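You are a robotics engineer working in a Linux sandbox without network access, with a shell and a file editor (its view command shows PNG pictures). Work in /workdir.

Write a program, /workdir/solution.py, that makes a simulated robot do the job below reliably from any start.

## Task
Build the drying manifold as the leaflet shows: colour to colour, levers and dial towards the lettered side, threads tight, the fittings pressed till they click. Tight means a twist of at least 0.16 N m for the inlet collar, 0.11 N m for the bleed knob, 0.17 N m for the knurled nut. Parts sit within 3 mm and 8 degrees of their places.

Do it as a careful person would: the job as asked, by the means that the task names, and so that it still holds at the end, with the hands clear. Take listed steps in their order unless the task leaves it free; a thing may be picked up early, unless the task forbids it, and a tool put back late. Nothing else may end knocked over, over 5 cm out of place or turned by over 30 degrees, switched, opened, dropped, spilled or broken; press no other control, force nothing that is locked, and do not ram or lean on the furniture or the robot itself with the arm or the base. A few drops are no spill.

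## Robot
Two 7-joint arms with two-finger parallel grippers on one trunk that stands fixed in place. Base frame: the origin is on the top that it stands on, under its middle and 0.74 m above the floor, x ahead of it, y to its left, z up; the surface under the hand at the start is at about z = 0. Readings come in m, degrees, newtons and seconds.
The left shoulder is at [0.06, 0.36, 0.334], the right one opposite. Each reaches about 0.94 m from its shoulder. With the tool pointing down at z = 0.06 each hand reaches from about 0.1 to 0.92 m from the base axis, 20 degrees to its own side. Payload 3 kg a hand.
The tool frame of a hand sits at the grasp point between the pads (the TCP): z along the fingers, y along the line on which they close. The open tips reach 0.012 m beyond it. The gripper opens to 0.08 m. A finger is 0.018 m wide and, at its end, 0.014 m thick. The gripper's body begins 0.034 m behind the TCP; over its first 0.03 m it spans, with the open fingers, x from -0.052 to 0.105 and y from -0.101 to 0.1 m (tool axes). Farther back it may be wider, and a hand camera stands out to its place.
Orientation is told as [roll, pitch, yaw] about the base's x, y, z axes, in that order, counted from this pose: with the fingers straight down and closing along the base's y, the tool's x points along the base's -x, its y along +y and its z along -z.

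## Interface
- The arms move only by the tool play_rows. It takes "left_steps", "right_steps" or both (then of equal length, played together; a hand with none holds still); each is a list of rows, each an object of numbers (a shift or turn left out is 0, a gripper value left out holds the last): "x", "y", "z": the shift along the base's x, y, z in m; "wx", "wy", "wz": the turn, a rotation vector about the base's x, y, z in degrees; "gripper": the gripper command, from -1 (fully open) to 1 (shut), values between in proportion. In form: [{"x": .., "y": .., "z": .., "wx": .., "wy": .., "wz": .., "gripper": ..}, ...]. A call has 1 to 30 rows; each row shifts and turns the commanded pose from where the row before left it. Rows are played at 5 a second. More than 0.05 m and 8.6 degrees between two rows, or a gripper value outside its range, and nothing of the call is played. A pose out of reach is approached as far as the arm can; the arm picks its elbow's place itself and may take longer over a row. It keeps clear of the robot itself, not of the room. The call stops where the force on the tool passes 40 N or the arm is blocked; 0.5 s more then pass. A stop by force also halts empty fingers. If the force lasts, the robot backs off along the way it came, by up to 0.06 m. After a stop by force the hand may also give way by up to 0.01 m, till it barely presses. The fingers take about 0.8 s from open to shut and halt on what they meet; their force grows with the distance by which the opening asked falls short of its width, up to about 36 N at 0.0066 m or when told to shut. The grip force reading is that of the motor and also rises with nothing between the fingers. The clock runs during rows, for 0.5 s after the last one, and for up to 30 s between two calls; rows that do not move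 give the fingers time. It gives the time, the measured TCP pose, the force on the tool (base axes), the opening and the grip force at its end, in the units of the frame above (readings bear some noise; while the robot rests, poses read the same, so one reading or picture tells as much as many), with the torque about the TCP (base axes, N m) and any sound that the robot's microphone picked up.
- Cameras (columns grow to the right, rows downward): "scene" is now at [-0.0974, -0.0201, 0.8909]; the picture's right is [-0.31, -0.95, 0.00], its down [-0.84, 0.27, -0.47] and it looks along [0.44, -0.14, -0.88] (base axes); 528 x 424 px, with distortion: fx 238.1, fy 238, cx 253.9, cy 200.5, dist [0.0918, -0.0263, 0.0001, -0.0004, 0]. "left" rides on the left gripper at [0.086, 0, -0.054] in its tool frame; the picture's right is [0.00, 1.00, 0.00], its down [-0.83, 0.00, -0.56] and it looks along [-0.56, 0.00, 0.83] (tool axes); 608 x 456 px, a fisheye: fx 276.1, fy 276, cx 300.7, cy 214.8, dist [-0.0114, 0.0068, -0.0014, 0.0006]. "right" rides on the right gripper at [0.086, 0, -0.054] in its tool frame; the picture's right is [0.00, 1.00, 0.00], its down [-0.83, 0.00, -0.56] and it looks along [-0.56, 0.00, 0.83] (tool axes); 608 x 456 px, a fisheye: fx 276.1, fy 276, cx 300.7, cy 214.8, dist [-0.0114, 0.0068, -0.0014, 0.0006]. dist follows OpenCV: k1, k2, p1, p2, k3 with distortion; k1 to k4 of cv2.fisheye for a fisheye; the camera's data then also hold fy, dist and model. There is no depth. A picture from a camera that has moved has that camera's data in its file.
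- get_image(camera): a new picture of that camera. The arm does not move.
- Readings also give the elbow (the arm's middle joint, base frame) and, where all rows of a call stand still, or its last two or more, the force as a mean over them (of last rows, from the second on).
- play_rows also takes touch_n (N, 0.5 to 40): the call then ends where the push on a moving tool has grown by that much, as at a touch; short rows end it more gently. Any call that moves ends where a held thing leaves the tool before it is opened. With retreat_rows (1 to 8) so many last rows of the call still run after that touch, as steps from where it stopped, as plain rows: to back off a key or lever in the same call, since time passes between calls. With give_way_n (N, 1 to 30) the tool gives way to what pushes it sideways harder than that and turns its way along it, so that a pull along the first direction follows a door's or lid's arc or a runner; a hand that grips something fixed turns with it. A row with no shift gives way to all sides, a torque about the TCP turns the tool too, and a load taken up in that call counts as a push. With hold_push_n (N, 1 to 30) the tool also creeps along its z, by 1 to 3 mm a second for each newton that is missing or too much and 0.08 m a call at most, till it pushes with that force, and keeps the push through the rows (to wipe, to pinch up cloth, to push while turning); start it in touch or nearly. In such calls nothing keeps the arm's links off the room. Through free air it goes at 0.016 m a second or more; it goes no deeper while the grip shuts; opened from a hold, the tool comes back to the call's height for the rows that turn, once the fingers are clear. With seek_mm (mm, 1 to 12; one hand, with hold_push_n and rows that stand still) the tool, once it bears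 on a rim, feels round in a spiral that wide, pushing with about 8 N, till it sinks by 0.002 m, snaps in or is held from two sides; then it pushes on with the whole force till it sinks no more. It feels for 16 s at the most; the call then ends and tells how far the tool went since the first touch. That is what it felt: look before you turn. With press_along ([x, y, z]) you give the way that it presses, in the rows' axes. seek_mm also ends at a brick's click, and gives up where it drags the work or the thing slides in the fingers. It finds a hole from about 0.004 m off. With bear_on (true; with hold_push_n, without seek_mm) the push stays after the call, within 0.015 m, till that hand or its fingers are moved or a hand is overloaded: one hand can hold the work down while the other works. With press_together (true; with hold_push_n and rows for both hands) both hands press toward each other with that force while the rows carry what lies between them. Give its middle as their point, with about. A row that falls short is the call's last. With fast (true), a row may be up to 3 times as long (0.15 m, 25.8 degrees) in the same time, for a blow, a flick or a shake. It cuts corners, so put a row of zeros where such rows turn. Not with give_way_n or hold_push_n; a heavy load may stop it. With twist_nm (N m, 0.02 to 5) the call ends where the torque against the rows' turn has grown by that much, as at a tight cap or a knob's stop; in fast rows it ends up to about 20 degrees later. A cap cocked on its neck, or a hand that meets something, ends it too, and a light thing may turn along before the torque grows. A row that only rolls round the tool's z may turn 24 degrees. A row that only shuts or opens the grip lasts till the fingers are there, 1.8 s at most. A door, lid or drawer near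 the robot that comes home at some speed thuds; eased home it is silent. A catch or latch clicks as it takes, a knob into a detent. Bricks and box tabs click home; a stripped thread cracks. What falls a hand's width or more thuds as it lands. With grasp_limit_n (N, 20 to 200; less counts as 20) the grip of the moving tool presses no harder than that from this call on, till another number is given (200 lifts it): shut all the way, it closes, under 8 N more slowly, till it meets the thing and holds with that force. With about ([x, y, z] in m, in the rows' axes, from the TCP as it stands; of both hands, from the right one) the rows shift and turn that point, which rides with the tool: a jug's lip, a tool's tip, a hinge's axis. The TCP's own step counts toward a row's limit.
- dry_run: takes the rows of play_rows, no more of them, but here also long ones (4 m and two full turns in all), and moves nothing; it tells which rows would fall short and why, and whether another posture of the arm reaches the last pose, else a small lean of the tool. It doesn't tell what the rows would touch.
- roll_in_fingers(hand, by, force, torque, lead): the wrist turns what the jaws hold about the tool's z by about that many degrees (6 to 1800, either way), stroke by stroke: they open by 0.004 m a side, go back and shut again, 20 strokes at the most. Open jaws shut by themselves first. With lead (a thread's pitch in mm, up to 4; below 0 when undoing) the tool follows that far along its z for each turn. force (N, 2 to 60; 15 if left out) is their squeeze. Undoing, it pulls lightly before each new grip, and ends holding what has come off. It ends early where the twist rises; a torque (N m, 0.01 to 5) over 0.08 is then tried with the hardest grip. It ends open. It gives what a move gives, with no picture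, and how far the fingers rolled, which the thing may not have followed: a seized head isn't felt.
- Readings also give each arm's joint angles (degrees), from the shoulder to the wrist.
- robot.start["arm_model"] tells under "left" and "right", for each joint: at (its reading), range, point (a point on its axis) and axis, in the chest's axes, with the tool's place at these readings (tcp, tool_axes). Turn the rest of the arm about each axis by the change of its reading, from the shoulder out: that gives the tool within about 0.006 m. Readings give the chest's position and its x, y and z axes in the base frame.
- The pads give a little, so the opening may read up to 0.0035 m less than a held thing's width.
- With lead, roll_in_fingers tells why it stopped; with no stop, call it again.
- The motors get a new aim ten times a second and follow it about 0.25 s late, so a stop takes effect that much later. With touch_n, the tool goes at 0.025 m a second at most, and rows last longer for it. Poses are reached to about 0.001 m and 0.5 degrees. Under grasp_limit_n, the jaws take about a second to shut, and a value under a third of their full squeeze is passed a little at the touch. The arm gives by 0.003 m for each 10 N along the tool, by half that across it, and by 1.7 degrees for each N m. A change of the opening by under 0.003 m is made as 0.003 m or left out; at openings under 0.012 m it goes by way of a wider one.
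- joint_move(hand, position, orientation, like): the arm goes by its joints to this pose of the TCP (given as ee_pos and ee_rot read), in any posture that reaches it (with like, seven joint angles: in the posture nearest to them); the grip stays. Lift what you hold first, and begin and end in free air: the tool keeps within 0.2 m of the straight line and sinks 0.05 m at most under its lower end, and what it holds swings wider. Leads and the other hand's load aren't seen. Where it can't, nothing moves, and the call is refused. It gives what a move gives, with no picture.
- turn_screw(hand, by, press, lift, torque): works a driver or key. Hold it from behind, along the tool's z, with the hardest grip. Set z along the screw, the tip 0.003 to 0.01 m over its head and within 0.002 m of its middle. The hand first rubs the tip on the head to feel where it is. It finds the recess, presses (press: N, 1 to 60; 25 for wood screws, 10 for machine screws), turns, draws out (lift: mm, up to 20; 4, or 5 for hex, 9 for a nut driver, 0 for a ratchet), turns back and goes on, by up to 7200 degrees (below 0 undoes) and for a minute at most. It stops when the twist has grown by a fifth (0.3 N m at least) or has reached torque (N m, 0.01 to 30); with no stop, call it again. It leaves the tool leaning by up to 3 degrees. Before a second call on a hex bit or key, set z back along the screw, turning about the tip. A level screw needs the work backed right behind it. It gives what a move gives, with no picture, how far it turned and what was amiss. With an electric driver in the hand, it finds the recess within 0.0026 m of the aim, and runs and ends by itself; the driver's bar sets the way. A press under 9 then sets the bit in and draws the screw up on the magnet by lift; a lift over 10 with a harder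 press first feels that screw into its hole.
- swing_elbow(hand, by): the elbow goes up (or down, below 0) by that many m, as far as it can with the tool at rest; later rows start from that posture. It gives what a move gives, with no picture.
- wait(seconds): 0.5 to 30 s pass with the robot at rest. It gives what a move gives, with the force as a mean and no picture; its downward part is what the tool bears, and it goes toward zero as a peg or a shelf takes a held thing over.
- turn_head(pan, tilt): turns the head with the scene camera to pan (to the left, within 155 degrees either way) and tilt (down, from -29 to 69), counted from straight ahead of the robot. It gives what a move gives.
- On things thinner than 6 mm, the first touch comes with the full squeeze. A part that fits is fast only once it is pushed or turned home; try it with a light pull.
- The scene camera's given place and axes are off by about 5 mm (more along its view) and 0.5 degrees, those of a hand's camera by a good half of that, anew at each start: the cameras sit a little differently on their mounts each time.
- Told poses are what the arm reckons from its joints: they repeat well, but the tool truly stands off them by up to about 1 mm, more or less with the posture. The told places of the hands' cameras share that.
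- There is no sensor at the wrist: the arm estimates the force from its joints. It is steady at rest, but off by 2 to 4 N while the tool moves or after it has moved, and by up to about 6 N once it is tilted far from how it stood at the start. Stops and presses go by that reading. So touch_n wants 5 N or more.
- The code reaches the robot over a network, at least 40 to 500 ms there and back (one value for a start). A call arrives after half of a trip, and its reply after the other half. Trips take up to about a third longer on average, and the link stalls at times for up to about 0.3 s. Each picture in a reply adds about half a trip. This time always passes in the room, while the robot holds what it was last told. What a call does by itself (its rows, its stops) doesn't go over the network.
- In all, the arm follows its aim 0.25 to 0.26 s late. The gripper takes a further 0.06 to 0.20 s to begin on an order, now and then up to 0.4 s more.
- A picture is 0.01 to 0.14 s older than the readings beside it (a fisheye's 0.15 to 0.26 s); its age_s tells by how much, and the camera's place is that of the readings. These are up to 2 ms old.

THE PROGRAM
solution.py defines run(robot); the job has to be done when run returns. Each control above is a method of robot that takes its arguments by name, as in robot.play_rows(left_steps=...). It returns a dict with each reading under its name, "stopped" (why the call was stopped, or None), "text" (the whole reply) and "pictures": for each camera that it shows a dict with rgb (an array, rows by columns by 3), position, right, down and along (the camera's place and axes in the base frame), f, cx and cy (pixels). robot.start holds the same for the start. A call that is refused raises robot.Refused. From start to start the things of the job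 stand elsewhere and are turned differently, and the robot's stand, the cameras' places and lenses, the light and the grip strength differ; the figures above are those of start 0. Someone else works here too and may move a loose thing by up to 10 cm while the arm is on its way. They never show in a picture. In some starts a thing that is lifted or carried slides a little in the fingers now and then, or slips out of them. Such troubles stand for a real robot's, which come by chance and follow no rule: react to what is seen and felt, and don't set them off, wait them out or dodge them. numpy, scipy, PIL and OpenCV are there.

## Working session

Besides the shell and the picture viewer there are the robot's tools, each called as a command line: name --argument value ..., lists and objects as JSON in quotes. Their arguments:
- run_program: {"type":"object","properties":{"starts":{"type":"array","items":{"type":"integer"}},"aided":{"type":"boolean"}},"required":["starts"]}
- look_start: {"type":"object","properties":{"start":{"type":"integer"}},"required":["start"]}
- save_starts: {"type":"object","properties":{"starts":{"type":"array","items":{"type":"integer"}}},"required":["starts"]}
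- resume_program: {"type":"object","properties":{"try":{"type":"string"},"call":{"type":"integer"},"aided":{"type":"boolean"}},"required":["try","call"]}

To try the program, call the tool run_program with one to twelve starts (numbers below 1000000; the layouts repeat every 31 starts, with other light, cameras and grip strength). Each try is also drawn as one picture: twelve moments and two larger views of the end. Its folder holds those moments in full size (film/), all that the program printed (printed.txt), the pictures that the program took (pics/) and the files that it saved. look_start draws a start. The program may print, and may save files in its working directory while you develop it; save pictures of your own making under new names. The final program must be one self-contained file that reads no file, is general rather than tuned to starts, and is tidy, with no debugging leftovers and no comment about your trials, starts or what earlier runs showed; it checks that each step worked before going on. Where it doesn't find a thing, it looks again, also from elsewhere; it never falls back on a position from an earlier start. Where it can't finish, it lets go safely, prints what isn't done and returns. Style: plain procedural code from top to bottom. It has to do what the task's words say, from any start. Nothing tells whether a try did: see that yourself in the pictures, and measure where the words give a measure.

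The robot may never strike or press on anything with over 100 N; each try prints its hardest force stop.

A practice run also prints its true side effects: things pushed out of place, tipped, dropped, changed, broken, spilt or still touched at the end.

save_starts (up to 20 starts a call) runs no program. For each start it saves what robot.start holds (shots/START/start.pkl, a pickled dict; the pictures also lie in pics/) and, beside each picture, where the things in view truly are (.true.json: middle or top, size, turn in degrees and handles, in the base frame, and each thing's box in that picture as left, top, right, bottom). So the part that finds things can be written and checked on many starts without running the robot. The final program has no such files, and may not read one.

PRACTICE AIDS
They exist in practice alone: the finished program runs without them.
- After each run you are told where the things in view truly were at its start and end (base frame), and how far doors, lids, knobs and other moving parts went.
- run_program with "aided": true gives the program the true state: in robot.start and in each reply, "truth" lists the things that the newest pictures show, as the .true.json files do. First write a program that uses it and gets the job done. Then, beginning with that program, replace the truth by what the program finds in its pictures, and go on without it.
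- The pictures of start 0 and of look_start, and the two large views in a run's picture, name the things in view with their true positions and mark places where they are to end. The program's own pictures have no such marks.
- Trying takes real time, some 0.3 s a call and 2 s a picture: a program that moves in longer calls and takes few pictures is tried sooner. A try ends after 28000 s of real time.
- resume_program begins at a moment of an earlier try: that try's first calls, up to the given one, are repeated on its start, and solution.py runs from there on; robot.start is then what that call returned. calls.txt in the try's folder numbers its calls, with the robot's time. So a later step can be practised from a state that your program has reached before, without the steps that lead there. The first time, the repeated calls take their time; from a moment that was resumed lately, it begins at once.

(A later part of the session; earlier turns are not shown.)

run_program --starts '[9,12,2,3,8,14,4,5]' --aided true

```text
start 9: the program ran to its end; ended at 642 s after 295 calls; force stops 0; side effects: none; picture: runs/017_start9/film.png
truly, at the start (base frame, m): manifold block middle [0.405, -0.18, 0.04], turned -90.0 degrees; pleated filter middle [0.478, 0.025, 0.03], turned -90.0 degrees; hanging eye middle [0.27, -0.16, 0.037], turned 58.0 degrees; inlet collar middle [0.473, 0.105, 0.034], turned -90.0 degrees; knurled nut middle [0.223, -0.257, 0.019], turned -29.0 degrees; knurled nut middle [0.141, -0.196, 0.01], turned -178.0 degrees; bleed knob middle [0.484, -0.457, 0.022], turned -163.0 degrees; pressure gauge middle [0.393, -0.422, 0.045], turned -90.0 degrees; blanking stopper middle [0.214, 0.067, 0.019], turned 35.0 degrees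; blanking stopper middle [0.393, 0.058, 0.026], turned -90.0 degrees; red valve middle [0.277, -0.08, 0.017], turned -24.0 degrees; blue valve middle [0.389, 0.11, 0.036], turned -90.0 degrees; yellow valve middle [0.229, 0.154, 0.008], turned 92.0 degrees; green valve middle [0.506, -0.123, 0.017], turned 86.0 degrees; red hose tail middle [0.445, -0.437, 0.017], turned -174.0 degrees; blue hose tail middle [0.441, -0.369, 0.017], turned -149.0 degrees
truly, at the end (base frame, m): manifold block middle [0.405, -0.179, 0.04], turned -90.0 degrees; pleated filter middle [0.479, 0.025, 0.03], turned -90.0 degrees; hanging eye middle [0.434, -0.17, 0.077], turned 90.0 degrees; inlet collar middle [0.433, -0.067, 0.074], turned -82.0 degrees; knurled nut middle [0.224, -0.257, 0.019], turned -29.0 degrees; knurled nut middle [0.433, -0.129, 0.064], turned 75.0 degrees; bleed knob middle [0.433, -0.305, 0.05], turned -154.0 degrees; pressure gauge middle [0.394, -0.422, 0.045], turned -90.0 degrees; blanking stopper middle [0.215, 0.068, 0.019], turned 35.0 degrees; blanking stopper middle [0.394, 0.058, 0.026], turned -90.0 degrees; red valve middle [0.279, -0.08, 0.017], turned -22.0 degrees; blue valve middle [0.39, 0.11, 0.036], turned -90.0 degrees; yellow valve middle [0.229, 0.154, 0.008], turned 92.0 degrees; green valve middle [0.508, -0.122, 0.017], turned 87.0 degrees; red hose tail middle [0.446, -0.437, 0.018], turned -174.0 degrees; blue hose tail middle [0.442, -0.369, 0.018], turned -149.0 degrees
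nut: out of reach

start 12: the program ran to its end; ended at 544 s after 278 calls; force stops 0; side effects: none; picture: runs/017_start12/film.png
truly, at the start (base frame, m): manifold block middle [0.405, -0.18, 0.04], turned -90.0 degrees; pleated filter middle [0.478, 0.025, 0.03], turned -90.0 degrees; hanging eye middle [0.274, -0.137, 0.037], turned 131.0 degrees; inlet collar middle [0.604, 0.102, 0.025], turned -176.0 degrees; knurled nut middle [0.248, -0.023, 0.019], turned 18.0 degrees; knurled nut middle [0.243, -0.327, 0.019], turned 82.0 degrees; bleed knob middle [0.338, -0.474, 0.026], turned -90.0 degrees; pressure gauge middle [0.47, -0.467, 0.018], turned 128.0 degrees; blanking stopper middle [0.221, 0.05, 0.019], turned -117.0 degrees; blanking stopper middle [0.393, 0.058, 0.026], turned -90.0 degrees; red valve middle [0.296, 0.026, 0.017], turned -26.0 degrees; blue valve middle [0.389, 0.11, 0.036], turned -90.0 degrees; yellow valve middle [0.221, 0.092, 0.017], turned -122.0 degrees; green valve middle [0.389, 0.006, 0.036], turned -90.0 degrees; red hose tail middle [0.425, -0.482, 0.017], turned 164.0 degrees; blue hose tail middle [0.502, -0.255, 0.017], turned 137.0 degrees
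truly, at the end (base frame, m): manifold block middle [0.405, -0.18, 0.04], turned -90.0 degrees; pleated filter middle [0.478, 0.025, 0.03], turned -90.0 degrees; hanging eye middle [0.434, -0.171, 0.077], turned 91.0 degrees; inlet collar middle [0.604, 0.102, 0.025], turned -176.0 degrees; knurled nut middle [0.433, -0.13, 0.064], turned -84.0 degrees; knurled nut middle [0.433, -0.214, 0.064], turned -14.0 degrees; bleed knob middle [0.338, -0.474, 0.026], turned -90.0 degrees; pressure gauge middle [0.47, -0.467, 0.018], turned 128.0 degrees; blanking stopper middle [0.221, 0.05, 0.019], turned -117.0 degrees; red valve middle [0.295, 0.026, 0.017], turned -26.0 degrees; blue valve middle [0.389, 0.11, 0.036], turned -90.0 degrees; yellow valve middle [0.22, 0.092, 0.017], turned -121.0 degrees; green valve middle [0.389, 0.006, 0.036], turned -90.0 degrees; red hose tail middle [0.425, -0.482, 0.018], turned 164.0 degrees; blue hose tail middle [0.502, -0.254, 0.018], turned 137.0 degrees; yellow hose tail middle [0.502, -0.128, 0.018], turned 75.0 degrees
nut: it left the fingers

start 2: the program ran to its end; ended at 560 s after 270 calls; force stops 0; side effects: none; picture: runs/017_start2/film.png
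truly, at the start (base frame, m): manifold block middle [0.405, -0.18, 0.04], turned -90.0 degrees; pleated filter middle [0.477, 0.013, 0.03], turned -128.0 degrees; hanging eye middle [0.258, -0.18, 0.037], turned -90.0 degrees; inlet collar middle [0.473, 0.105, 0.034], turned -90.0 degrees; knurled nut middle [0.213, -0.139, 0.019], turned 103.0 degrees; knurled nut middle [0.115, -0.171, 0.01], turned -141.0 degrees; bleed knob middle [0.497, -0.431, 0.022], turned 111.0 degrees; pressure gauge middle [0.44, -0.42, 0.018], turned 41.0 degrees; blanking stopper middle [0.299, -0.079, 0.019], turned -59.0 degrees; blanking stopper middle [0.56, 0.05, 0.014], turned -9.0 degrees; red valve middle [0.313, -0.196, 0.017], turned 52.0 degrees; blue valve middle [0.597, 0.121, 0.008], turned -144.0 degrees; yellow valve middle [0.226, 0.081, 0.017], turned -156.0 degrees; green valve middle [0.389, 0.006, 0.036], turned -90.0 degrees; red hose tail middle [0.426, -0.491, 0.017], turned -171.0 degrees; blue hose tail middle [0.504, -0.327, 0.017], turned 130.0 degrees
truly, at the end (base frame, m): manifold block middle [0.404, -0.18, 0.04], turned -91.0 degrees; pleated filter middle [0.478, 0.013, 0.03], turned -128.0 degrees; hanging eye middle [0.259, -0.181, 0.037], turned -90.0 degrees; inlet collar middle [0.434, -0.068, 0.074], turned -81.0 degrees; knurled nut middle [0.214, -0.14, 0.019], turned 103.0 degrees; knurled nut middle [0.115, -0.171, 0.01], turned -141.0 degrees; bleed knob middle [0.431, -0.306, 0.05], turned 109.0 degrees; pressure gauge middle [0.442, -0.42, 0.018], turned 41.0 degrees; blanking stopper middle [0.367, -0.155, 0.05], turned 78.0 degrees; blanking stopper middle [0.365, -0.251, 0.05], turned 173.0 degrees; red valve middle [0.315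, -0.197, 0.017], turned 53.0 degrees; blue valve middle [0.597, 0.121, 0.008], turned -144.0 degrees; yellow valve middle [0.227, 0.081, 0.017], turned -156.0 degrees; green valve middle [0.39, 0.006, 0.036], turned -90.0 degrees; red hose tail middle [0.427, -0.491, 0.018], turned -171.0 degrees; blue hose tail middle [0.505, -0.327, 0.018], turned 130.0 degrees
stopper: it is no longer there

start 3: the program ran to its end; ended at 481 s after 265 calls; force stops 0; side effects: none; picture: runs/017_start3/film.png
truly, at the start (base frame, m): manifold block middle [0.405, -0.18, 0.04], turned -90.0 degrees; pleated filter middle [0.45, 0.03, 0.03], turned 149.0 degrees; hanging eye middle [0.267, -0.129, 0.037], turned 55.0 degrees; inlet collar middle [0.473, 0.105, 0.034], turned -90.0 degrees; knurled nut middle [0.235, -0.221, 0.019], turned -174.0 degrees; knurled nut middle [0.195, -0.136, 0.019], turned -118.0 degrees; bleed knob middle [0.338, -0.474, 0.026], turned -90.0 degrees; pressure gauge middle [0.493, -0.407, 0.018], turned 36.0 degrees; blanking stopper middle [0.237, 0.122, 0.019], turned 151.0 degrees; blanking stopper middle [0.557, 0.062, 0.01], turned 72.0 degrees; red valve middle [0.295, 0.015, 0.017], turned -39.0 degrees; blue valve middle [0.389, 0.11, 0.036], turned -90.0 degrees; yellow valve middle [0.313, -0.233, 0.017], turned -89.0 degrees; green valve middle [0.389, 0.006, 0.036], turned -90.0 degrees; red hose tail middle [0.393, -0.474, 0.035], turned -90.0 degrees; blue hose tail middle [0.468, -0.352, 0.018], turned 160.0 degrees
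truly, at the end (base frame, m): manifold block middle [0.409, -0.18, 0.04], turned -91.0 degrees; pleated filter middle [0.455, 0.029, 0.03], turned 148.0 degrees; hanging eye middle [0.271, -0.128, 0.037], turned 54.0 degrees; inlet collar middle [0.479, 0.104, 0.034], turned -91.0 degrees; knurled nut middle [0.238, -0.22, 0.019], turned -174.0 degrees; knurled nut middle [0.199, -0.134, 0.019], turned -118.0 degrees; bleed knob middle [0.339, -0.473, 0.026], turned -91.0 degrees; pressure gauge middle [0.436, -0.259, 0.069], turned -86.0 degrees; blanking stopper middle [0.371, -0.156, 0.051], turned -79.0 degrees; blanking stopper middle [0.557, 0.062, 0.01], turned 72.0 degrees; red valve middle [0.369, -0.06, 0.061], turned -88.0 degrees; blue valve middle [0.368, -0.108, 0.06], turned -91.0 degrees; yellow valve middle [0.316, -0.233, 0.017], turned -89.0 degrees; green valve middle [0.395, 0.006, 0.036], turned -91.0 degrees; red hose tail middle [0.375, -0.06, 0.095], turned -93.0 degrees; blue hose tail middle [0.47, -0.349, 0.018], turned 89.0 degrees
red valve: the fingers did not close on it
red valve: it left the fingers

start 8: the program ran to its end; ended at 879 s after 408 calls; force stops 0; side effects: none; picture: runs/017_start8/film.png
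truly, at the start (base frame, m): manifold block middle [0.405, -0.18, 0.04], turned -90.0 degrees; pleated filter middle [0.578, 0.106, 0.021], turned 57.0 degrees; hanging eye middle [0.258, -0.122, 0.037], turned -77.0 degrees; inlet collar middle [0.441, 0.108, 0.034], turned -7.0 degrees; knurled nut middle [0.122, -0.215, 0.01], turned 137.0 degrees; knurled nut middle [0.216, -0.361, 0.019], turned -2.0 degrees; bleed knob middle [0.338, -0.474, 0.026], turned -90.0 degrees; pressure gauge middle [0.457, -0.447, 0.018], turned -145.0 degrees; blanking stopper middle [0.315, -0.124, 0.019], turned -91.0 degrees; blanking stopper middle [0.494, 0.019, 0.019], turned -124.0 degrees; red valve middle [0.285, 0.054, 0.017], turned 165.0 degrees; blue valve middle [0.433, 0.04, 0.017], turned 6.0 degrees; yellow valve middle [0.229, 0.051, 0.017], turned -174.0 degrees; green valve middle [0.389, 0.006, 0.036], turned -90.0 degrees; red hose tail middle [0.441, -0.388, 0.018], turned 87.0 degrees; blue hose tail middle [0.338, -0.37, 0.035], turned -90.0 degrees
truly, at the end (base frame, m): manifold block middle [0.405, -0.18, 0.04], turned -90.0 degrees; pleated filter middle [0.578, 0.106, 0.021], turned 57.0 degrees; hanging eye middle [0.258, -0.122, 0.037], turned -77.0 degrees; inlet collar middle [0.261, -0.021, 0.034], turned -7.0 degrees; knurled nut middle [0.122, -0.215, 0.01], turned 137.0 degrees; knurled nut middle [0.216, -0.361, 0.019], turned -2.0 degrees; bleed knob middle [0.338, -0.474, 0.026], turned -90.0 degrees; pressure gauge middle [0.433, -0.258, 0.069], turned -86.0 degrees; blanking stopper middle [0.314, -0.125, 0.019], turned -177.0 degrees; blanking stopper middle [0.492, 0.019, 0.019], turned 151.0 degrees; red valve middle [0.286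, 0.054, 0.017], turned 165.0 degrees; blue valve middle [0.364, -0.108, 0.061], turned -90.0 degrees; yellow valve middle [0.229, 0.051, 0.017], turned -174.0 degrees; green valve middle [0.364, -0.301, 0.06], turned -90.0 degrees; red hose tail middle [0.438, -0.385, 0.018], turned 134.0 degrees; blue hose tail middle [0.37, -0.108, 0.095], turned -93.0 degrees
gauge: its seat is out of reach
blue valve: its seat is out of reach
green tail: the fingers did not close on it
green tail: the fingers did not close on it
green tail: the fingers did not close on it

start 14: the program ran to its end; ended at 306 s after 176 calls; force stops 0; side effects: none; picture: runs/017_start14/film.png
truly, at the start (base frame, m): manifold block middle [0.405, 0.12, 0.04], turned -90.0 degrees; pleated filter middle [0.493, 0.343, 0.03], turned 15.0 degrees; hanging eye middle [0.275, 0.203, 0.037], turned 79.0 degrees; inlet collar middle [0.473, 0.405, 0.034], turned -90.0 degrees; knurled nut middle [0.109, 0.063, 0.01], turned -41.0 degrees; knurled nut middle [0.215, 0.037, 0.019], turned -41.0 degrees; bleed knob middle [0.44, -0.073, 0.022], turned -171.0 degrees; pressure gauge middle [0.488, -0.17, 0.018], turned -65.0 degrees; blanking stopper middle [0.279, 0.397, 0.019], turned -178.0 degrees; blanking stopper middle [0.574, 0.364, 0.01], turned -174.0 degrees; red valve middle [0.327, 0.358, 0.036], turned -90.0 degrees; blue valve middle [0.389, 0.41, 0.036], turned -90.0 degrees; yellow valve middle [0.327, 0.306, 0.036], turned -90.0 degrees; green valve middle [0.553, 0.415, 0.014], turned 133.0 degrees; red hose tail middle [0.393, -0.174, 0.035], turned -90.0 degrees; blue hose tail middle [0.444, -0.179, 0.017], turned -142.0 degrees
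truly, at the end (base frame, m): manifold block middle [0.405, 0.12, 0.04], turned -90.0 degrees; pleated filter middle [0.493, 0.343, 0.03], turned 15.0 degrees; hanging eye middle [0.275, 0.203, 0.037], turned 79.0 degrees; inlet collar middle [0.473, 0.405, 0.034], turned -90.0 degrees; knurled nut middle [0.109, 0.063, 0.01], turned -41.0 degrees; knurled nut middle [0.215, 0.037, 0.019], turned -41.0 degrees; bleed knob middle [0.44, -0.073, 0.022], turned -171.0 degrees; pressure gauge middle [0.433, 0.042, 0.069], turned -88.0 degrees; blanking stopper middle [0.279, 0.397, 0.019], turned -178.0 degrees; blanking stopper middle [0.574, 0.364, 0.01], turned -174.0 degrees; red valve middle [0.364, 0.241, 0.061], turned -94.0 degrees; blue valve middle [0.389, 0.41, 0.036], turned -90.0 degrees; yellow valve middle [0.364, 0.096, 0.061], turned -90.0 degrees; green valve middle [0.553, 0.415, 0.014], turned 133.0 degrees; red hose tail middle [0.37, 0.241, 0.095], turned -89.0 degrees; blue hose tail middle [0.444, -0.178, 0.018], turned -142.0 degrees

start 4: the program ran to its end; ended at 656 s after 318 calls; force stops 0; side effects: none; picture: runs/017_start4/film.png
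truly, at the start (base frame, m): manifold block middle [0.405, -0.18, 0.04], turned -90.0 degrees; pleated filter middle [0.441, 0.01, 0.03], turned -104.0 degrees; hanging eye middle [0.258, -0.18, 0.037], turned -90.0 degrees; inlet collar middle [0.569, 0.105, 0.025], turned -115.0 degrees; knurled nut middle [0.174, -0.113, 0.013], turned -102.0 degrees; knurled nut middle [0.189, -0.241, 0.019], turned 150.0 degrees; bleed knob middle [0.338, -0.474, 0.026], turned -90.0 degrees; pressure gauge middle [0.393, -0.422, 0.045], turned -90.0 degrees; blanking stopper middle [0.24, 0.088, 0.019], turned -123.0 degrees; blanking stopper middle [0.425, 0.097, 0.019], turned -88.0 degrees; red valve middle [0.312, -0.1, 0.017], turned 20.0 degrees; blue valve middle [0.495, -0.056, 0.017], turned 151.0 degrees; yellow valve middle [0.282, -0.019, 0.017], turned 14.0 degrees; green valve middle [0.497, 0.018, 0.017], turned 69.0 degrees; red hose tail middle [0.502, -0.246, 0.018], turned 115.0 degrees; blue hose tail middle [0.463, -0.466, 0.018], turned -27.0 degrees
truly, at the end (base frame, m): manifold block middle [0.405, -0.178, 0.04], turned -89.0 degrees; pleated filter middle [0.444, 0.011, 0.03], turned -104.0 degrees; hanging eye middle [0.433, -0.17, 0.077], turned 90.0 degrees; inlet collar middle [0.569, 0.105, 0.025], turned -115.0 degrees; knurled nut middle [0.434, -0.211, 0.064], turned -5.0 degrees; knurled nut middle [0.432, -0.127, 0.064], turned -136.0 degrees; bleed knob middle [0.339, -0.473, 0.026], turned -90.0 degrees; pressure gauge middle [0.395, -0.421, 0.045], turned -90.0 degrees; blanking stopper middle [0.241, 0.09, 0.019], turned 150.0 degrees; blanking stopper middle [0.427, 0.097, 0.019], turned -177.0 degrees; red valve middle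 [0.315, -0.1, 0.017], turned 21.0 degrees; blue valve middle [0.498, -0.054, 0.017], turned 152.0 degrees; yellow valve middle [0.285, -0.019, 0.017], turned 15.0 degrees; green valve middle [0.502, 0.019, 0.017], turned 71.0 degrees; red hose tail middle [0.5, -0.245, 0.018], turned 173.0 degrees; blue hose tail middle [0.462, -0.469, 0.018], turned -115.0 degrees

start 5: the program ran to its end; ended at 594 s after 300 calls; force stops 0; side effects: none; picture: runs/017_start5/film.png
truly, at the start (base frame, m): manifold block middle [0.405, -0.18, 0.04], turned -90.0 degrees; pleated filter middle [0.453, 0.024, 0.03], turned 139.0 degrees; hanging eye middle [0.258, -0.18, 0.037], turned -90.0 degrees; inlet collar middle [0.473, 0.105, 0.034], turned -90.0 degrees; knurled nut middle [0.156, -0.094, 0.01], turned -105.0 degrees; knurled nut middle [0.212, -0.223, 0.019], turned 143.0 degrees; bleed knob middle [0.338, -0.474, 0.026], turned -90.0 degrees; pressure gauge middle [0.49, -0.45, 0.018], turned 104.0 degrees; blanking stopper middle [0.308, -0.051, 0.019], turned 31.0 degrees; blanking stopper middle [0.503, -0.171, 0.019], turned 99.0 degrees; red valve middle [0.314, -0.242, 0.017], turned -97.0 degrees; blue valve middle [0.58, 0.089, 0.008], turned -166.0 degrees; yellow valve middle [0.256, 0.076, 0.017], turned -157.0 degrees; green valve middle [0.389, 0.006, 0.036], turned -90.0 degrees; red hose tail middle [0.502, -0.225, 0.017], turned 143.0 degrees; blue hose tail middle [0.509, -0.358, 0.017], turned 92.0 degrees
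truly, at the end (base frame, m): manifold block middle [0.405, -0.18, 0.04], turned -90.0 degrees; pleated filter middle [0.453, 0.024, 0.03], turned 139.0 degrees; hanging eye middle [0.434, -0.172, 0.077], turned -90.0 degrees; inlet collar middle [0.473, 0.105, 0.034], turned -90.0 degrees; knurled nut middle [0.433, -0.214, 0.064], turned 90.0 degrees; knurled nut middle [0.433, -0.13, 0.064], turned -33.0 degrees; bleed knob middle [0.338, -0.474, 0.026], turned -90.0 degrees; pressure gauge middle [0.49, -0.45, 0.018], turned 104.0 degrees; blanking stopper middle [0.308, -0.051, 0.019], turned 31.0 degrees; blanking stopper middle [0.503, -0.171, 0.019], turned 99.0 degrees; red valve middle [0.314, -0.243, 0.017], turned -95.0 degrees; blue valve middle [0.58, 0.089, 0.008], turned -166.0 degrees; yellow valve middle [0.256, 0.077, 0.017], turned -156.0 degrees; green valve middle [0.389, 0.006, 0.036], turned -90.0 degrees; red hose tail middle [0.502, -0.225, 0.018], turned 143.0 degrees; blue hose tail middle [0.509, -0.358, 0.018], turned 92.0 degrees
nut: stopped on the way
```

```bash
cd /workdir; for k in 9 12; do echo "--- $k"; python dev/lg.py 017_start$k | cut -c1-420; done
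```

```text
--- 9
layout 9
== mount 1 collar call 4 t 10 real 4
 confirm collar pic2 n2 0.74 at [473.1 105.6 34.] tilt 0 err [0.1 0.6 -0.] tt 0
 take collar left top w34 o48 cost 0.0 lean 0
 taken pic3 w33.0
 regard after pic4 0.42 at [432.8 -68.4 130.2] tilt 0 err [0.8 0.6 -0.8] tt 0
 #27 l row 1: touch p[433.1 -67.9 101.3] f[-2.4, -0.1, 0.6] w33.0
 #28 l hp7 p[433.1 -67.9 101.3] f[-3.8, 1.3, 4.8] w33.0
 entered rise 5.8
   tw 100 101 101 100 101 101 100 100T4 103 105 103T4 103T3 103T9
 screwed True rolled 1101
 release rise 1.6
 inspect pic5 0.40 rise -1.6 at [433.2 -67.6 72.6] tilt 0 err [0.2 0.4 -1.4] tt 0
== mount 2 eye call 59 t 136 real 140
 confirm eye pic7 n2 0.79 at [270.5 -159.6 37.] tilt 0 err [0.5 0.4 0.] tt 0 yaw 148 true -32.0
 take eye left top w16 o30 cost 0.0 lean 0
 taken pic8 w15.6
 regard after pic9 0.55 at [432.6 -172.2 133.] tilt 0 err [-0.4 -0.2 0.] tt 0 yaw 179 true 0.0
 #80 l row 3: touch p[433.9 -170.7 101.7] f[-2.1, 0.2, 1.1] w15.6
 #81 l hp7 p[433.9 -170.7 101.7] f[-3.6, 2.9, 7.2] w15.6
 entered rise 0.3
 release rise 0.3
 inspect pic10 0.53 rise 0.2 at [433.7 -171.1 77.4] tilt 0 err [-0.3 -0.1 0.4] tt 0 yaw -180 true 1.0
== mount 3 nut call 84 t 182 real 173
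 confirm nut pic12 n2 0.76 at [141.7 -194.7 9.6] tilt 0 err [0.7 1.3 -0.4] tt 0
== free 3 nut call 90 t 191 real 181
 take nut left top w25 o39 cost 1.3 lean 15
!! nut: out of reach
== mount 3 nut call 95 t 204 real 187
 confirm nut pic14 n2 0.76 at [142. -194.5 9.6] tilt 0 err [1. 1.5 -0.4] tt 0
== free 3 nut call 102 t 218 real 196
 take nut left top w25 o39 cost 2.3 lean 15
 taken pic15 w23.5
 #117 l row 3: touch p[260.7 -0. 33.2] f[-3.2, -0.4, 0.2] w23.5
 release rise -44.1
 #121 joint_move l hand: left, position: [0.33, 0.68, 0.33], orientation: [0, 0, 30], like: [-20.0, -25.0, -28.0, 142.0, -13.0, 61.0, -9.0] p[329.9 680.7 329.5] f[-0.6, -0.9, 0.1] w33.7
 confirm nut pic17 n2 0.75 at [259.6 -2. 18.5] tilt 0 err [-0.4 -1. -0.5] tt 0
 take nut left top w25 o39 cost 0.0 lean 0
 taken pic18 w24.1
 regard after pic19 0.72 at [433.3 -129.2 114.3] tilt 0 err [0.3 0.8 0.3] tt 1
 #143 l row 1: touch p[432.9 -129.6 82.5] f[-1.2, -0.5, 2.8] w24.1
 #144 l hp7 p[432.9 -129.6 82.5] f[-2.4, 1.3, 6.9] w24.1
 entered rise 7.6
   tw 74 74 75 74 74 75 76 76 74 74 74 74 75 75 74 74 75 74 74 75 75 74 75 74 74 74 75 74 74 75 74 74 75 74 74T10 76 76T8 76T8 76T2
 screwed True rolled 2190
 release rise 1.8
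 inspect pic20 0.77 rise 1.2 at [433.5 -128.7 63.9] tilt 0 err [0.5 0.3 -0.1] tt 0
== mount 5 knob call 227 t 484 real 481
 confirm knob pic22 n2 0.80 at [484.3 -457.5 22.] tilt 0 err [-0.7 -0.5 0.] tt 0
 take knob right top w26 o40 cost 0.0 lean 0
 taken pic23 w24.8
 regard after pic24 0.11 at [434. -302.7 118.1] tilt 0 err [-1. 0.3 0.1] tt 0
 #249 r row 1: touch p[433.8 -304.9 72.3] f[-1.7, -0.2, 1.2] w24.5
 #250 r hp7 p[433.8 -304.9 72.3] f[-3.1, -3.6, 4.9] w24.5
 entered rise 8.9
   tw 62 62 62 62 62 62 62 63 63 62 62 63 62 62 62 62 62 62T6 64T3 64T3
 screwed True rolled 2165
 release rise 1.3
 inspect pic25 0.52 rise -1.1 at [432.9 -304.5 49.2] tilt 0 err [-0.1 0.5 -0.8] tt 0
cpu 12
== end call 295 t 641 real 615
--- 12
layout 12
== mount 2 eye call 4 t 10 real 4
 confirm eye pic2 n2 0.77 at [275.1 -135.5 37.] tilt 0 err [1.1 1.5 -0.] tt 0 yaw 41 true 41.0
 take eye left top w16 o30 cost 0.0 lean 0
 taken pic3 w15.6
 regard after pic4 0.65 at [431.6 -173.3 132.8] tilt 0 err [0.6 0.7 -0.2] tt 0 yaw -1 true 0.0
 #27 l row 3: touch p[434. -170.3 100.7] f[1.7, 3.5, 0.6] w15.6
 #28 l hp7 p[433.8 -170.8 100.8] f[1.5, 4.0, 4.4] w15.6
 entered rise -0.1
 release rise -0.1
 inspect pic5 0.66 rise 0.6 at [434.6 -169.9 77.4] tilt 0 err [0.6 2.1 0.4] tt 0 yaw 1 true 1.0
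== mount 3 nut call 31 t 56 real 40
 confirm nut pic7 n2 0.79 at [248.4 -22.6 18.6] tilt 0 err [0.4 0.4 -0.4] tt 0
 take nut left top w25 o39 cost 0.0 lean 0
 taken pic8 w24.2
 regard after pic9 0.72 at [434.1 -127.5 113.8] tilt 0 err [0.1 1.5 -1.2] tt 0
 #54 l row 1: touch p[434.3 -129. 90.6] f[-0.5, 1.5, 0.6] w24.2
 #55 l hp7 p[434.3 -129.2 89.6] f[-1.3, 3.0, 5.8] w24.2
 #56 l hp8, seek4 row 10: sank, the left: [-0.0005, 0.0007, -0.0072] p[433.6 -128.3 82.4] f[0.4, 0.7, 4.2] w24.2
 entered rise 7.3
   tw 75 75 75 77 76 75 75 75 75 75 75 76 75 76 75 75 76 76 75 76 76 75 75 76 75 76 75 75 75 75 75 75 75 76 76 76 76T13 75T2 75T2
 screwed True rolled 2198
 release rise -0.4
 inspect pic10 0.82 rise 0.4 at [434. -129.1 62.7] tilt 0 err [1. 0.9 -1.3] tt 0
== mount 4 nut call 139 t 269 real 279
 confirm nut pic12 n2 0.61 at [244.7 -325.9 18.6] tilt 0 err [1.7 1.1 -0.4] tt 0
== free 4 nut call 145 t 279 real 287
 take nut left top w25 o39 cost 1.2 lean 15
 taken pic13 w23.8
 #158 l row 4: the held thing left the tool p[238.9 -24.9 73.4] f[0.9, 2.8, 1.9] w0.0
!! nut: it left the fingers
== mount 4 nut call 162 t 314 real 309
 confirm nut pic18 n2 0.78 at [239.6 -25.5 18.6] tilt 0 err [0.6 0.5 -0.4] tt 0
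 take nut left top w25 o39 cost 0.0 lean 0
 taken pic19 w24.2
 regard after pic20 0.71 at [433.3 -212.7 114.1] tilt 0 err [-0.7 2.3 -1.9] tt 0
 #195 l row 1: touch p[434.3 -212.2 89.7] f[-0.3, 0.4, 2.7] w24.2
 #196 l hp7 p[434. -212.4 89.3] f[-3.2, 3.2, 7.7] w24.2
 #197 l hp8, seek4 row 9: sank, the left: [-0.001, 0.0002, -0.0072] p[432.9 -212.4 82.] f[0.1, 1.0, 2.9] w24.2
 entered rise 6.2
   tw 76 75 75 75 75 75 75 75 76 75 76 76 75 75 75 75 76 76 76 76 75 75 76 76 76 75 76 76 75 76 75 75 76 76 76 75T10 76T7 76T7
 screwed True rolled 2181
 release rise 0.3
 inspect pic21 0.52 rise 1.2 at [434.5 -210.7 63.5] tilt 0 err [1.5 3.3 -0.5] tt 0
cpu 9
== end call 278 t 544 real 542
```

```bash
cd /workdir; for k in 3 14; do echo "--- $k"; python dev/lg.py 017_start$k -t | cut -c1-200; done
```

```text
--- 3
layout 3
== mount 6 gauge call 4 t 9 real 4
 confirm gauge pic2 n2 0.71 at [492. -407.9 18.1] tilt 90 err [-1. -0.9 0.1] tt 90
== free 6 gauge call 10 t 16 real 10
 take gauge right any w40 o54 cost 3.0 lean 0
 taken pic3 w38.9
 #25 r row 3: touch p[242.3 -40.2 22.4] f[-1.3, 0.6, -0.9] m0.15 w38.9
 release rise -17.3
 confirm gauge pic5 n2 0.71 at [235.6 -31. 18.1] tilt 90 err [-0.4 -1. 0.1] tt 90
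 take gauge left foot w14 o28 cost 0.0 lean 0
 taken pic6 w14.8
 regard after pic8 0.39 at [380.4 -16.4 231.1] tilt 47 err [0.4 -0.4 0.1] tt 45
 handed w17.6
 regard after pic9 0.19 at [431.9 -257.7 137.1] tilt 0 err [-0.1 -0.7 0.1] tt 1 yaw 175 true -180.0
 #65 r row 2: touch, heard: snap p[433.2 -259. 91.3] f[-1.8, 3.0, 0.4] m-0.09 w17.6
 #66 r hp7 p[433.2 -259. 91.3] f[-4.4, 2.0, 6.8] m-0.08 w17.6
 entered rise 0.3
 release rise 0.3
 inspect pic10 0.28 rise 5.3 at [432.3 -258.3 73.7] tilt 0 err [-0.7 -0.3 4.7] tt 0 yaw -177 true -176.0
== mount 7 stopper call 69 t 128 real 97
 confirm stopper pic12 n2 0.84 at [236.1 120. 18.9] tilt 90 err [0.1 0. -0.1] tt 90
 take stopper right foot w12 o26 cost 0.0 lean 0
 taken pic13 w10.4
 regard after pic15 0.54 at [380.2 10.5 225.1] tilt 48 err [0.2 -1.5 -0.9] tt 44
 handed w19.1
 regard after pic16 0.24 at [366.8 -156.7 119.4] tilt 0 err [-0.2 -0.7 -1.6] tt 2
 #104 l row 3: touch p[367.4 -156.6 62.8] f[0.8, 1.2, 2.7] m0.49 w19.1
 #105 l hp7 p[367.6 -156.7 62.6] f[-0.2, 2.5, 6.9] m0.48 w19.1
 entered rise -0.3
 #106 l hp28 heard: snap p[367.5 -156.5 61.5] f[-5.0, 11.1, 27.3] m0.25 w19.1
 release rise -1.4
 #107 l heard: pop p[367.5 -156.5 62.7] f[0.8, 0.1, 1.8] m0.19 w28.8
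 inspect pic17 0.39 rise -0.2 at [367.1 -156.7 49.7] tilt 0 err [0.1 -0.7 -1.3] tt 0
== mount 9 red valve call 109 t 196 real 156
 confirm red valve pic19 n2 0.74 at [295.5 15.1 17.5] tilt 90 err [0.5 0.1 0.5] tt 90
== free 9 red valve call 116 t 212 real 165
 take red valve right any w35 o49 cost 3.8 lean 0
!! red valve: the fingers did not close on it
== mount 9 red valve call 129 t 238 real 181
 confirm red valve pic22 n2 0.76 at [294.2 19.2 16.6] tilt 89 err [0.2 -0.8 -0.4] tt 90
== free 9 red valve call 135 t 248 real 187
 take red valve left any w34 o48 cost 4.8 lean 0
 #138 joint_move r hand: right, position: [0.33, -0.68, 0.33], orientation: [0, 0, -30], like: [-20.0, -25.0, -28.0, 142.0, -13.0, 61.0, -9.0] p[330.2 -680.1 330.1] f[-0.5, 0.6, -2.1] m0.1 w79.9
 taken pic23 w31.7
 #147 l row 3: the held thing left the tool p[283.4 17. 61.8] f[1.4, -1.3, 0.5] m0.19 w0.0
!! red valve: it left the fingers
== mount 9 red valve call 151 t 283 real 205
 confirm red valve pic28 n2 0.72 at [363.2 10.2 33.5] tilt 90 err [-0.8 -0.8 0.5] tt 90
 take red valve left foot w12 o26 cost 0.0 lean 0
 taken pic29 w10.4
 regard after pic31 0.44 at [384.3 -17.6 230.4] tilt 47 err [0.3 0.4 -0.6] tt 45
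 handed w19.4
 regard after pic32 0.47 at [363.5 -61.2 129.2] tilt 0 err [1.5 -0.2 -1.8] tt 1 yaw 179 true -179.0
 #196 r row 1: touch p[372.5 -60.3 88.2] f[-0.7, -0.1, -1.0] m-0.07 w19.4
 #197 r hp7 p[373.2 -60.5 83.2] f[1.1, -1.9, 1.5] m0.09 w19.4
 #198 r hp7 p[373.2 -60.7 81.7] f[-0.1, -2.8, 6.3] m-0.1 w19.4
 entered rise 3.9
 #199 r hp28 heard: snap p[373.4 -60.4 76.4] f[-5.5, -7.8, 27.4] m0.14 w19.4
 before turn at [369.1 -60.4 58.5] tilt 0 err [1.1 -0.4 -1.5] tt 1 yaw 179 true -179.0
 #201 r twist_nm: 0.6 p[373.6 -60. 76.4] f[-5.6, -6.4, 25.6] m-0.16 w19.4
 after turn at [369.4 -60.9 58.5] tilt 0 err [1.4 -0.9 -1.5] tt 1 yaw -169 true -168.0
 #203 r twist_nm: 0.6 p[373.7 -60.2 76.3] f[-6.2, -6.8, 27.3] m0.14 w19.4
 turned back at [369.4 -60.2 58.4] tilt 0 err [1.4 -0.2 -1.6] tt 1 yaw 180 true -179.0
 release rise -1.5
 inspect pic36 0.54 rise -2.1 at [370.7 -60.1 57.8] tilt 0 err [2.7 -0.1 -2.2] tt 1 yaw -179 true -179.0
== mount 10 blue valve call 207 t 380 real 289
 confirm blue valve pic38 n2 0.69 at [395.9 109.5 36.] tilt 0 err [-0.1 -0.5 -0.] tt 0 yaw 179 true -180.0
 take blue valve left top w20 o34 cost 0.0 lean 0
 taken pic39 w19.4
 regard after pic40 0.35 at [369.7 -107.9 129.4] tilt 0 err [0.7 0.1 -0.6] tt 0 yaw 179 true 179.0
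 #231 l row 1: touch p[372. -107.7 87.] f[0.5, -0.3, 1.7] m-0.06 w19.4
 #232 l hp7 p[372.2 -107.9 84.1] f[0.0, 0.8, 4.9] m0.03 w19.4
 entered rise 5.5
 #233 l hp28 heard: snap p[372.4 -108.6 77.9] f[-6.6, 8.9, 28.9] m0.35 w19.4
 release rise -0.7
 inspect pic41 0.20 rise 11.3 at [370.3 -108.4 71.2] tilt 0 err [2.3 -0.4 11.2] tt 1 yaw 180 true 179.0
== mount 13 red tail call 236 t 433 real 343
 confirm red tail pic43 n2 0.54 at [392.8 -474.3 35.] tilt 0 err [-1.2 -0.3 -0.] tt 0
 take red tail right top w12 o26 cost 0.0 lean 0
 taken pic44 w10.4
 regard after pic45 0.21 at [375.4 -61. 127.4] tilt 0 err [-1.6 0. -0.6] tt 0
 #258 r row 1: touch p[373. -59.7 122.3] f[-0.8, 0.5, 0.6] m-0.17 w10.4
 #259 r hp7 p[372.3 -60.5 118.9] f[-3.1, 0.6, -1.6] m0.07 w10.4
 #260 r hp7 p[373.6 -59.5 111.8] f[-3.7, -1.4, 7.4] m0.21 w10.4
 #261 r hp7 p[373.7 -59.5 111.7] f[-3.4, -1.4, 7.2] m0.2 w10.4
 entered rise 1.1
 #262 r hp28 heard: snap p[375.1 -59.3 110.2] f[-2.7, -3.6, 28.5] m-0.1 w10.4
 release rise -0.4
 inspect pic46 0.34 rise 2.2 at [372.6 -60.2 96.1] tilt 0 err [-2.4 -0.2 1.1] tt 3
cpu 13
== end call 265 t 481 real 384
--- 14
layout 14
== mount 6 gauge call 4 t 10 real 3
 confirm gauge pic2 n2 0.67 at [487.4 -170.9 18.1] tilt 90 err [-0.6 -0.9 0.1] tt 90
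 take gauge right foot w14 o28 cost 0.0 lean 0
 taken pic3 w14.8
 regard after pic5 0.38 at [381.3 13.9 229.6] tilt 47 err [0.3 -1.1 0.6] tt 45
 handed w17.6
 regard after pic6 0.23 at [432.7 41.3 137.1] tilt 0 err [0.7 0.3 0.1] tt 0 yaw 178 true -180.0
 #40 l row 2: touch p[433.6 41.1 91.6] f[-0.8, -0.7, 2.7] m-0.11 w17.6
 #41 l hp7 p[433.8 41. 91.5] f[-1.7, 0.8, 6.4] m-0.1 w17.6
 entered rise 0.5
 #42 l hp28 heard: snap p[433.6 41.2 90.4] f[-8.1, 5.7, 28.2] m-0.01 w17.6
 release rise -0.6
 inspect pic7 0.35 rise -1.2 at [433.7 42.4 67.7] tilt 0 err [0.7 0.4 -1.3] tt 0 yaw -178 true -178.0
== mount 9 red valve call 45 t 83 real 69
 confirm red valve pic9 n2 0.55 at [326.9 358.3 36.] tilt 0 err [-0.1 0.3 -0.] tt 0 yaw -180 true -180.0
 take red valve right top w20 o34 cost 0.1 lean 0
 taken pic10 w19.4
 regard after pic11 0.38 at [364.2 241.3 128.9] tilt 0 err [0.2 0.3 -0.1] tt 1 yaw -178 true 179.0
 #67 r row 1: touch p[367. 239.9 85.2] f[2.3, 0.1, -1.8] m-0.06 w19.4
 #68 r hp7 p[367. 239.7 82.5] f[0.6, -0.6, 5.8] m-0.08 w19.4
 entered rise 4.5
 #69 r hp28 heard: snap p[367.6 240.6 77.2] f[-2.7, -9.6, 27.3] m-0.11 w19.4
 before turn at [363.7 240.9 59.4] tilt 0 err [0.7 0.9 -0.6] tt 0 yaw -180 true 177.0
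 #71 r twist_nm: 0.6 p[368.1 240.9 76.9] f[-3.5, -8.5, 25.1] m-0.22 w19.4
 after turn at [364.2 240.3 59.1] tilt 0 err [0.2 0.3 -0.9] tt 1 yaw -168 true -173.0
 #73 r twist_nm: 0.6 p[368.2 240.9 76.7] f[-4.8, -10.5, 26.3] m0.03 w19.4
 turned back at [364.4 241.1 58.9] tilt 0 err [0.4 0.1 -1.1] tt 1 yaw -180 true 176.0
 release rise -1.3
 inspect pic15 0.49 rise -0.8 at [364.8 239.9 59.4] tilt 0 err [0.8 -1.1 -0.6] tt 1 yaw 176 true 176.0
== mount 11 yellow valve call 77 t 137 real 122
 confirm yellow valve pic17 n2 0.72 at [327.6 305.3 36.] tilt 0 err [0.6 -0.7 -0.] tt 0 yaw -179 true -180.0
 take yellow valve right top w20 o34 cost 0.0 lean 0
 taken pic18 w19.1
 regard after pic19 0.30 at [364.1 96. 128.7] tilt 0 err [0.1 -0. -0.3] tt 0 yaw -180 true -180.0
 #102 r row 1: touch p[367.8 96.5 87.2] f[1.8, -0.7, -0.8] m-0.08 w19.1
 #103 r hp7 p[367.8 96.4 82.8] f[0.1, 0.1, 5.2] m0.04 w19.1
 #104 r hp7 p[367.8 96.4 82.3] f[-0.3, -0.9, 6.7] m0.01 w19.1
 entered rise 3.6
 #105 r hp28 heard: snap p[367.8 96.7 77.7] f[-3.3, -8.1, 28.4] m-0.04 w19.1
 release rise -1.0
 inspect pic20 0.57 rise -0.5 at [363.8 95.8 59.9] tilt 0 err [0.8 -0.2 -0.1] tt 0 yaw 179 true -180.0
== mount 13 red tail call 108 t 199 real 172
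 confirm red tail pic22 n2 0.67 at [393.2 -174.5 35.] tilt 0 err [0.2 -0.5 -0.] tt 0
 take red tail right top w12 o26 cost 0.0 lean 0
 taken pic23 w10.4
 regard after pic24 0.30 at [367.2 239.4 128.3] tilt 0 err [-1.8 0.4 0.3] tt 0
 #129 r row 2: touch p[368.5 240.4 113.1] f[1.0, -1.1, 0.6] m-0.01 w10.4
 #130 r hp7 p[368.4 240.9 112.8] f[-0.2, -3.0, 7.5] m-0.02 w10.4
 entered rise 1.4
 #131 r hp28 heard: snap p[369.6 242.2 110.5] f[-2.2, -5.3, 27.8] m0.02 w10.4
 release rise -0.9
 inspect pic25 0.35 rise 1.5 at [368.1 239.9 95.7] tilt 0 err [-1.9 -1.1 0.7] tt 3
== mount 15 yellow tail call 134 t 238 real 201
 confirm yellow tail pic27 n2 0.76 at [436.5 -132.4 17.4] tilt 90
 take yellow tail right foot w17 o31 cost 1.2 lean 0
 taken pic28 w15.5
 regard after pic30 0.44 at [379.2 9.1 224.1] tilt 49 err [-0.8 0.1 0.1] tt 45
 #165 joint_move r hand: right, position: [0.33, -0.68, 0.33], orientation: [0, 0, -30], like: [-20.0, -25.0, -28.0, 142.0, -13.0, 61.0, -9.0] p[330.1 -679.8 329.7] f[2.6, 0.3, -2.1] m0.07 w28.4
 handed w10.4
 regard after pic31 0.23 at [368.1 95.7 128.3] tilt 0
 #171 l row 2: touch p[368.8 96.2 113.] f[0.6, -0.5, 1.6] m-0.03 w10.4
 #172 l hp7 p[368.9 96. 112.9] f[-0.5, 0.2, 6.8] m-0.04 w10.4
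 entered rise 1.7
 #173 l hp28 heard: snap p[370.6 95.2 110.2] f[-1.7, 5.7, 28.0] m-0.01 w10.4
 release rise -1.0
 inspect pic32 0.40 rise 0.4 at [367.6 96.4 94.8] tilt 0
cpu 8
== end call 176 t 306 real 253
```

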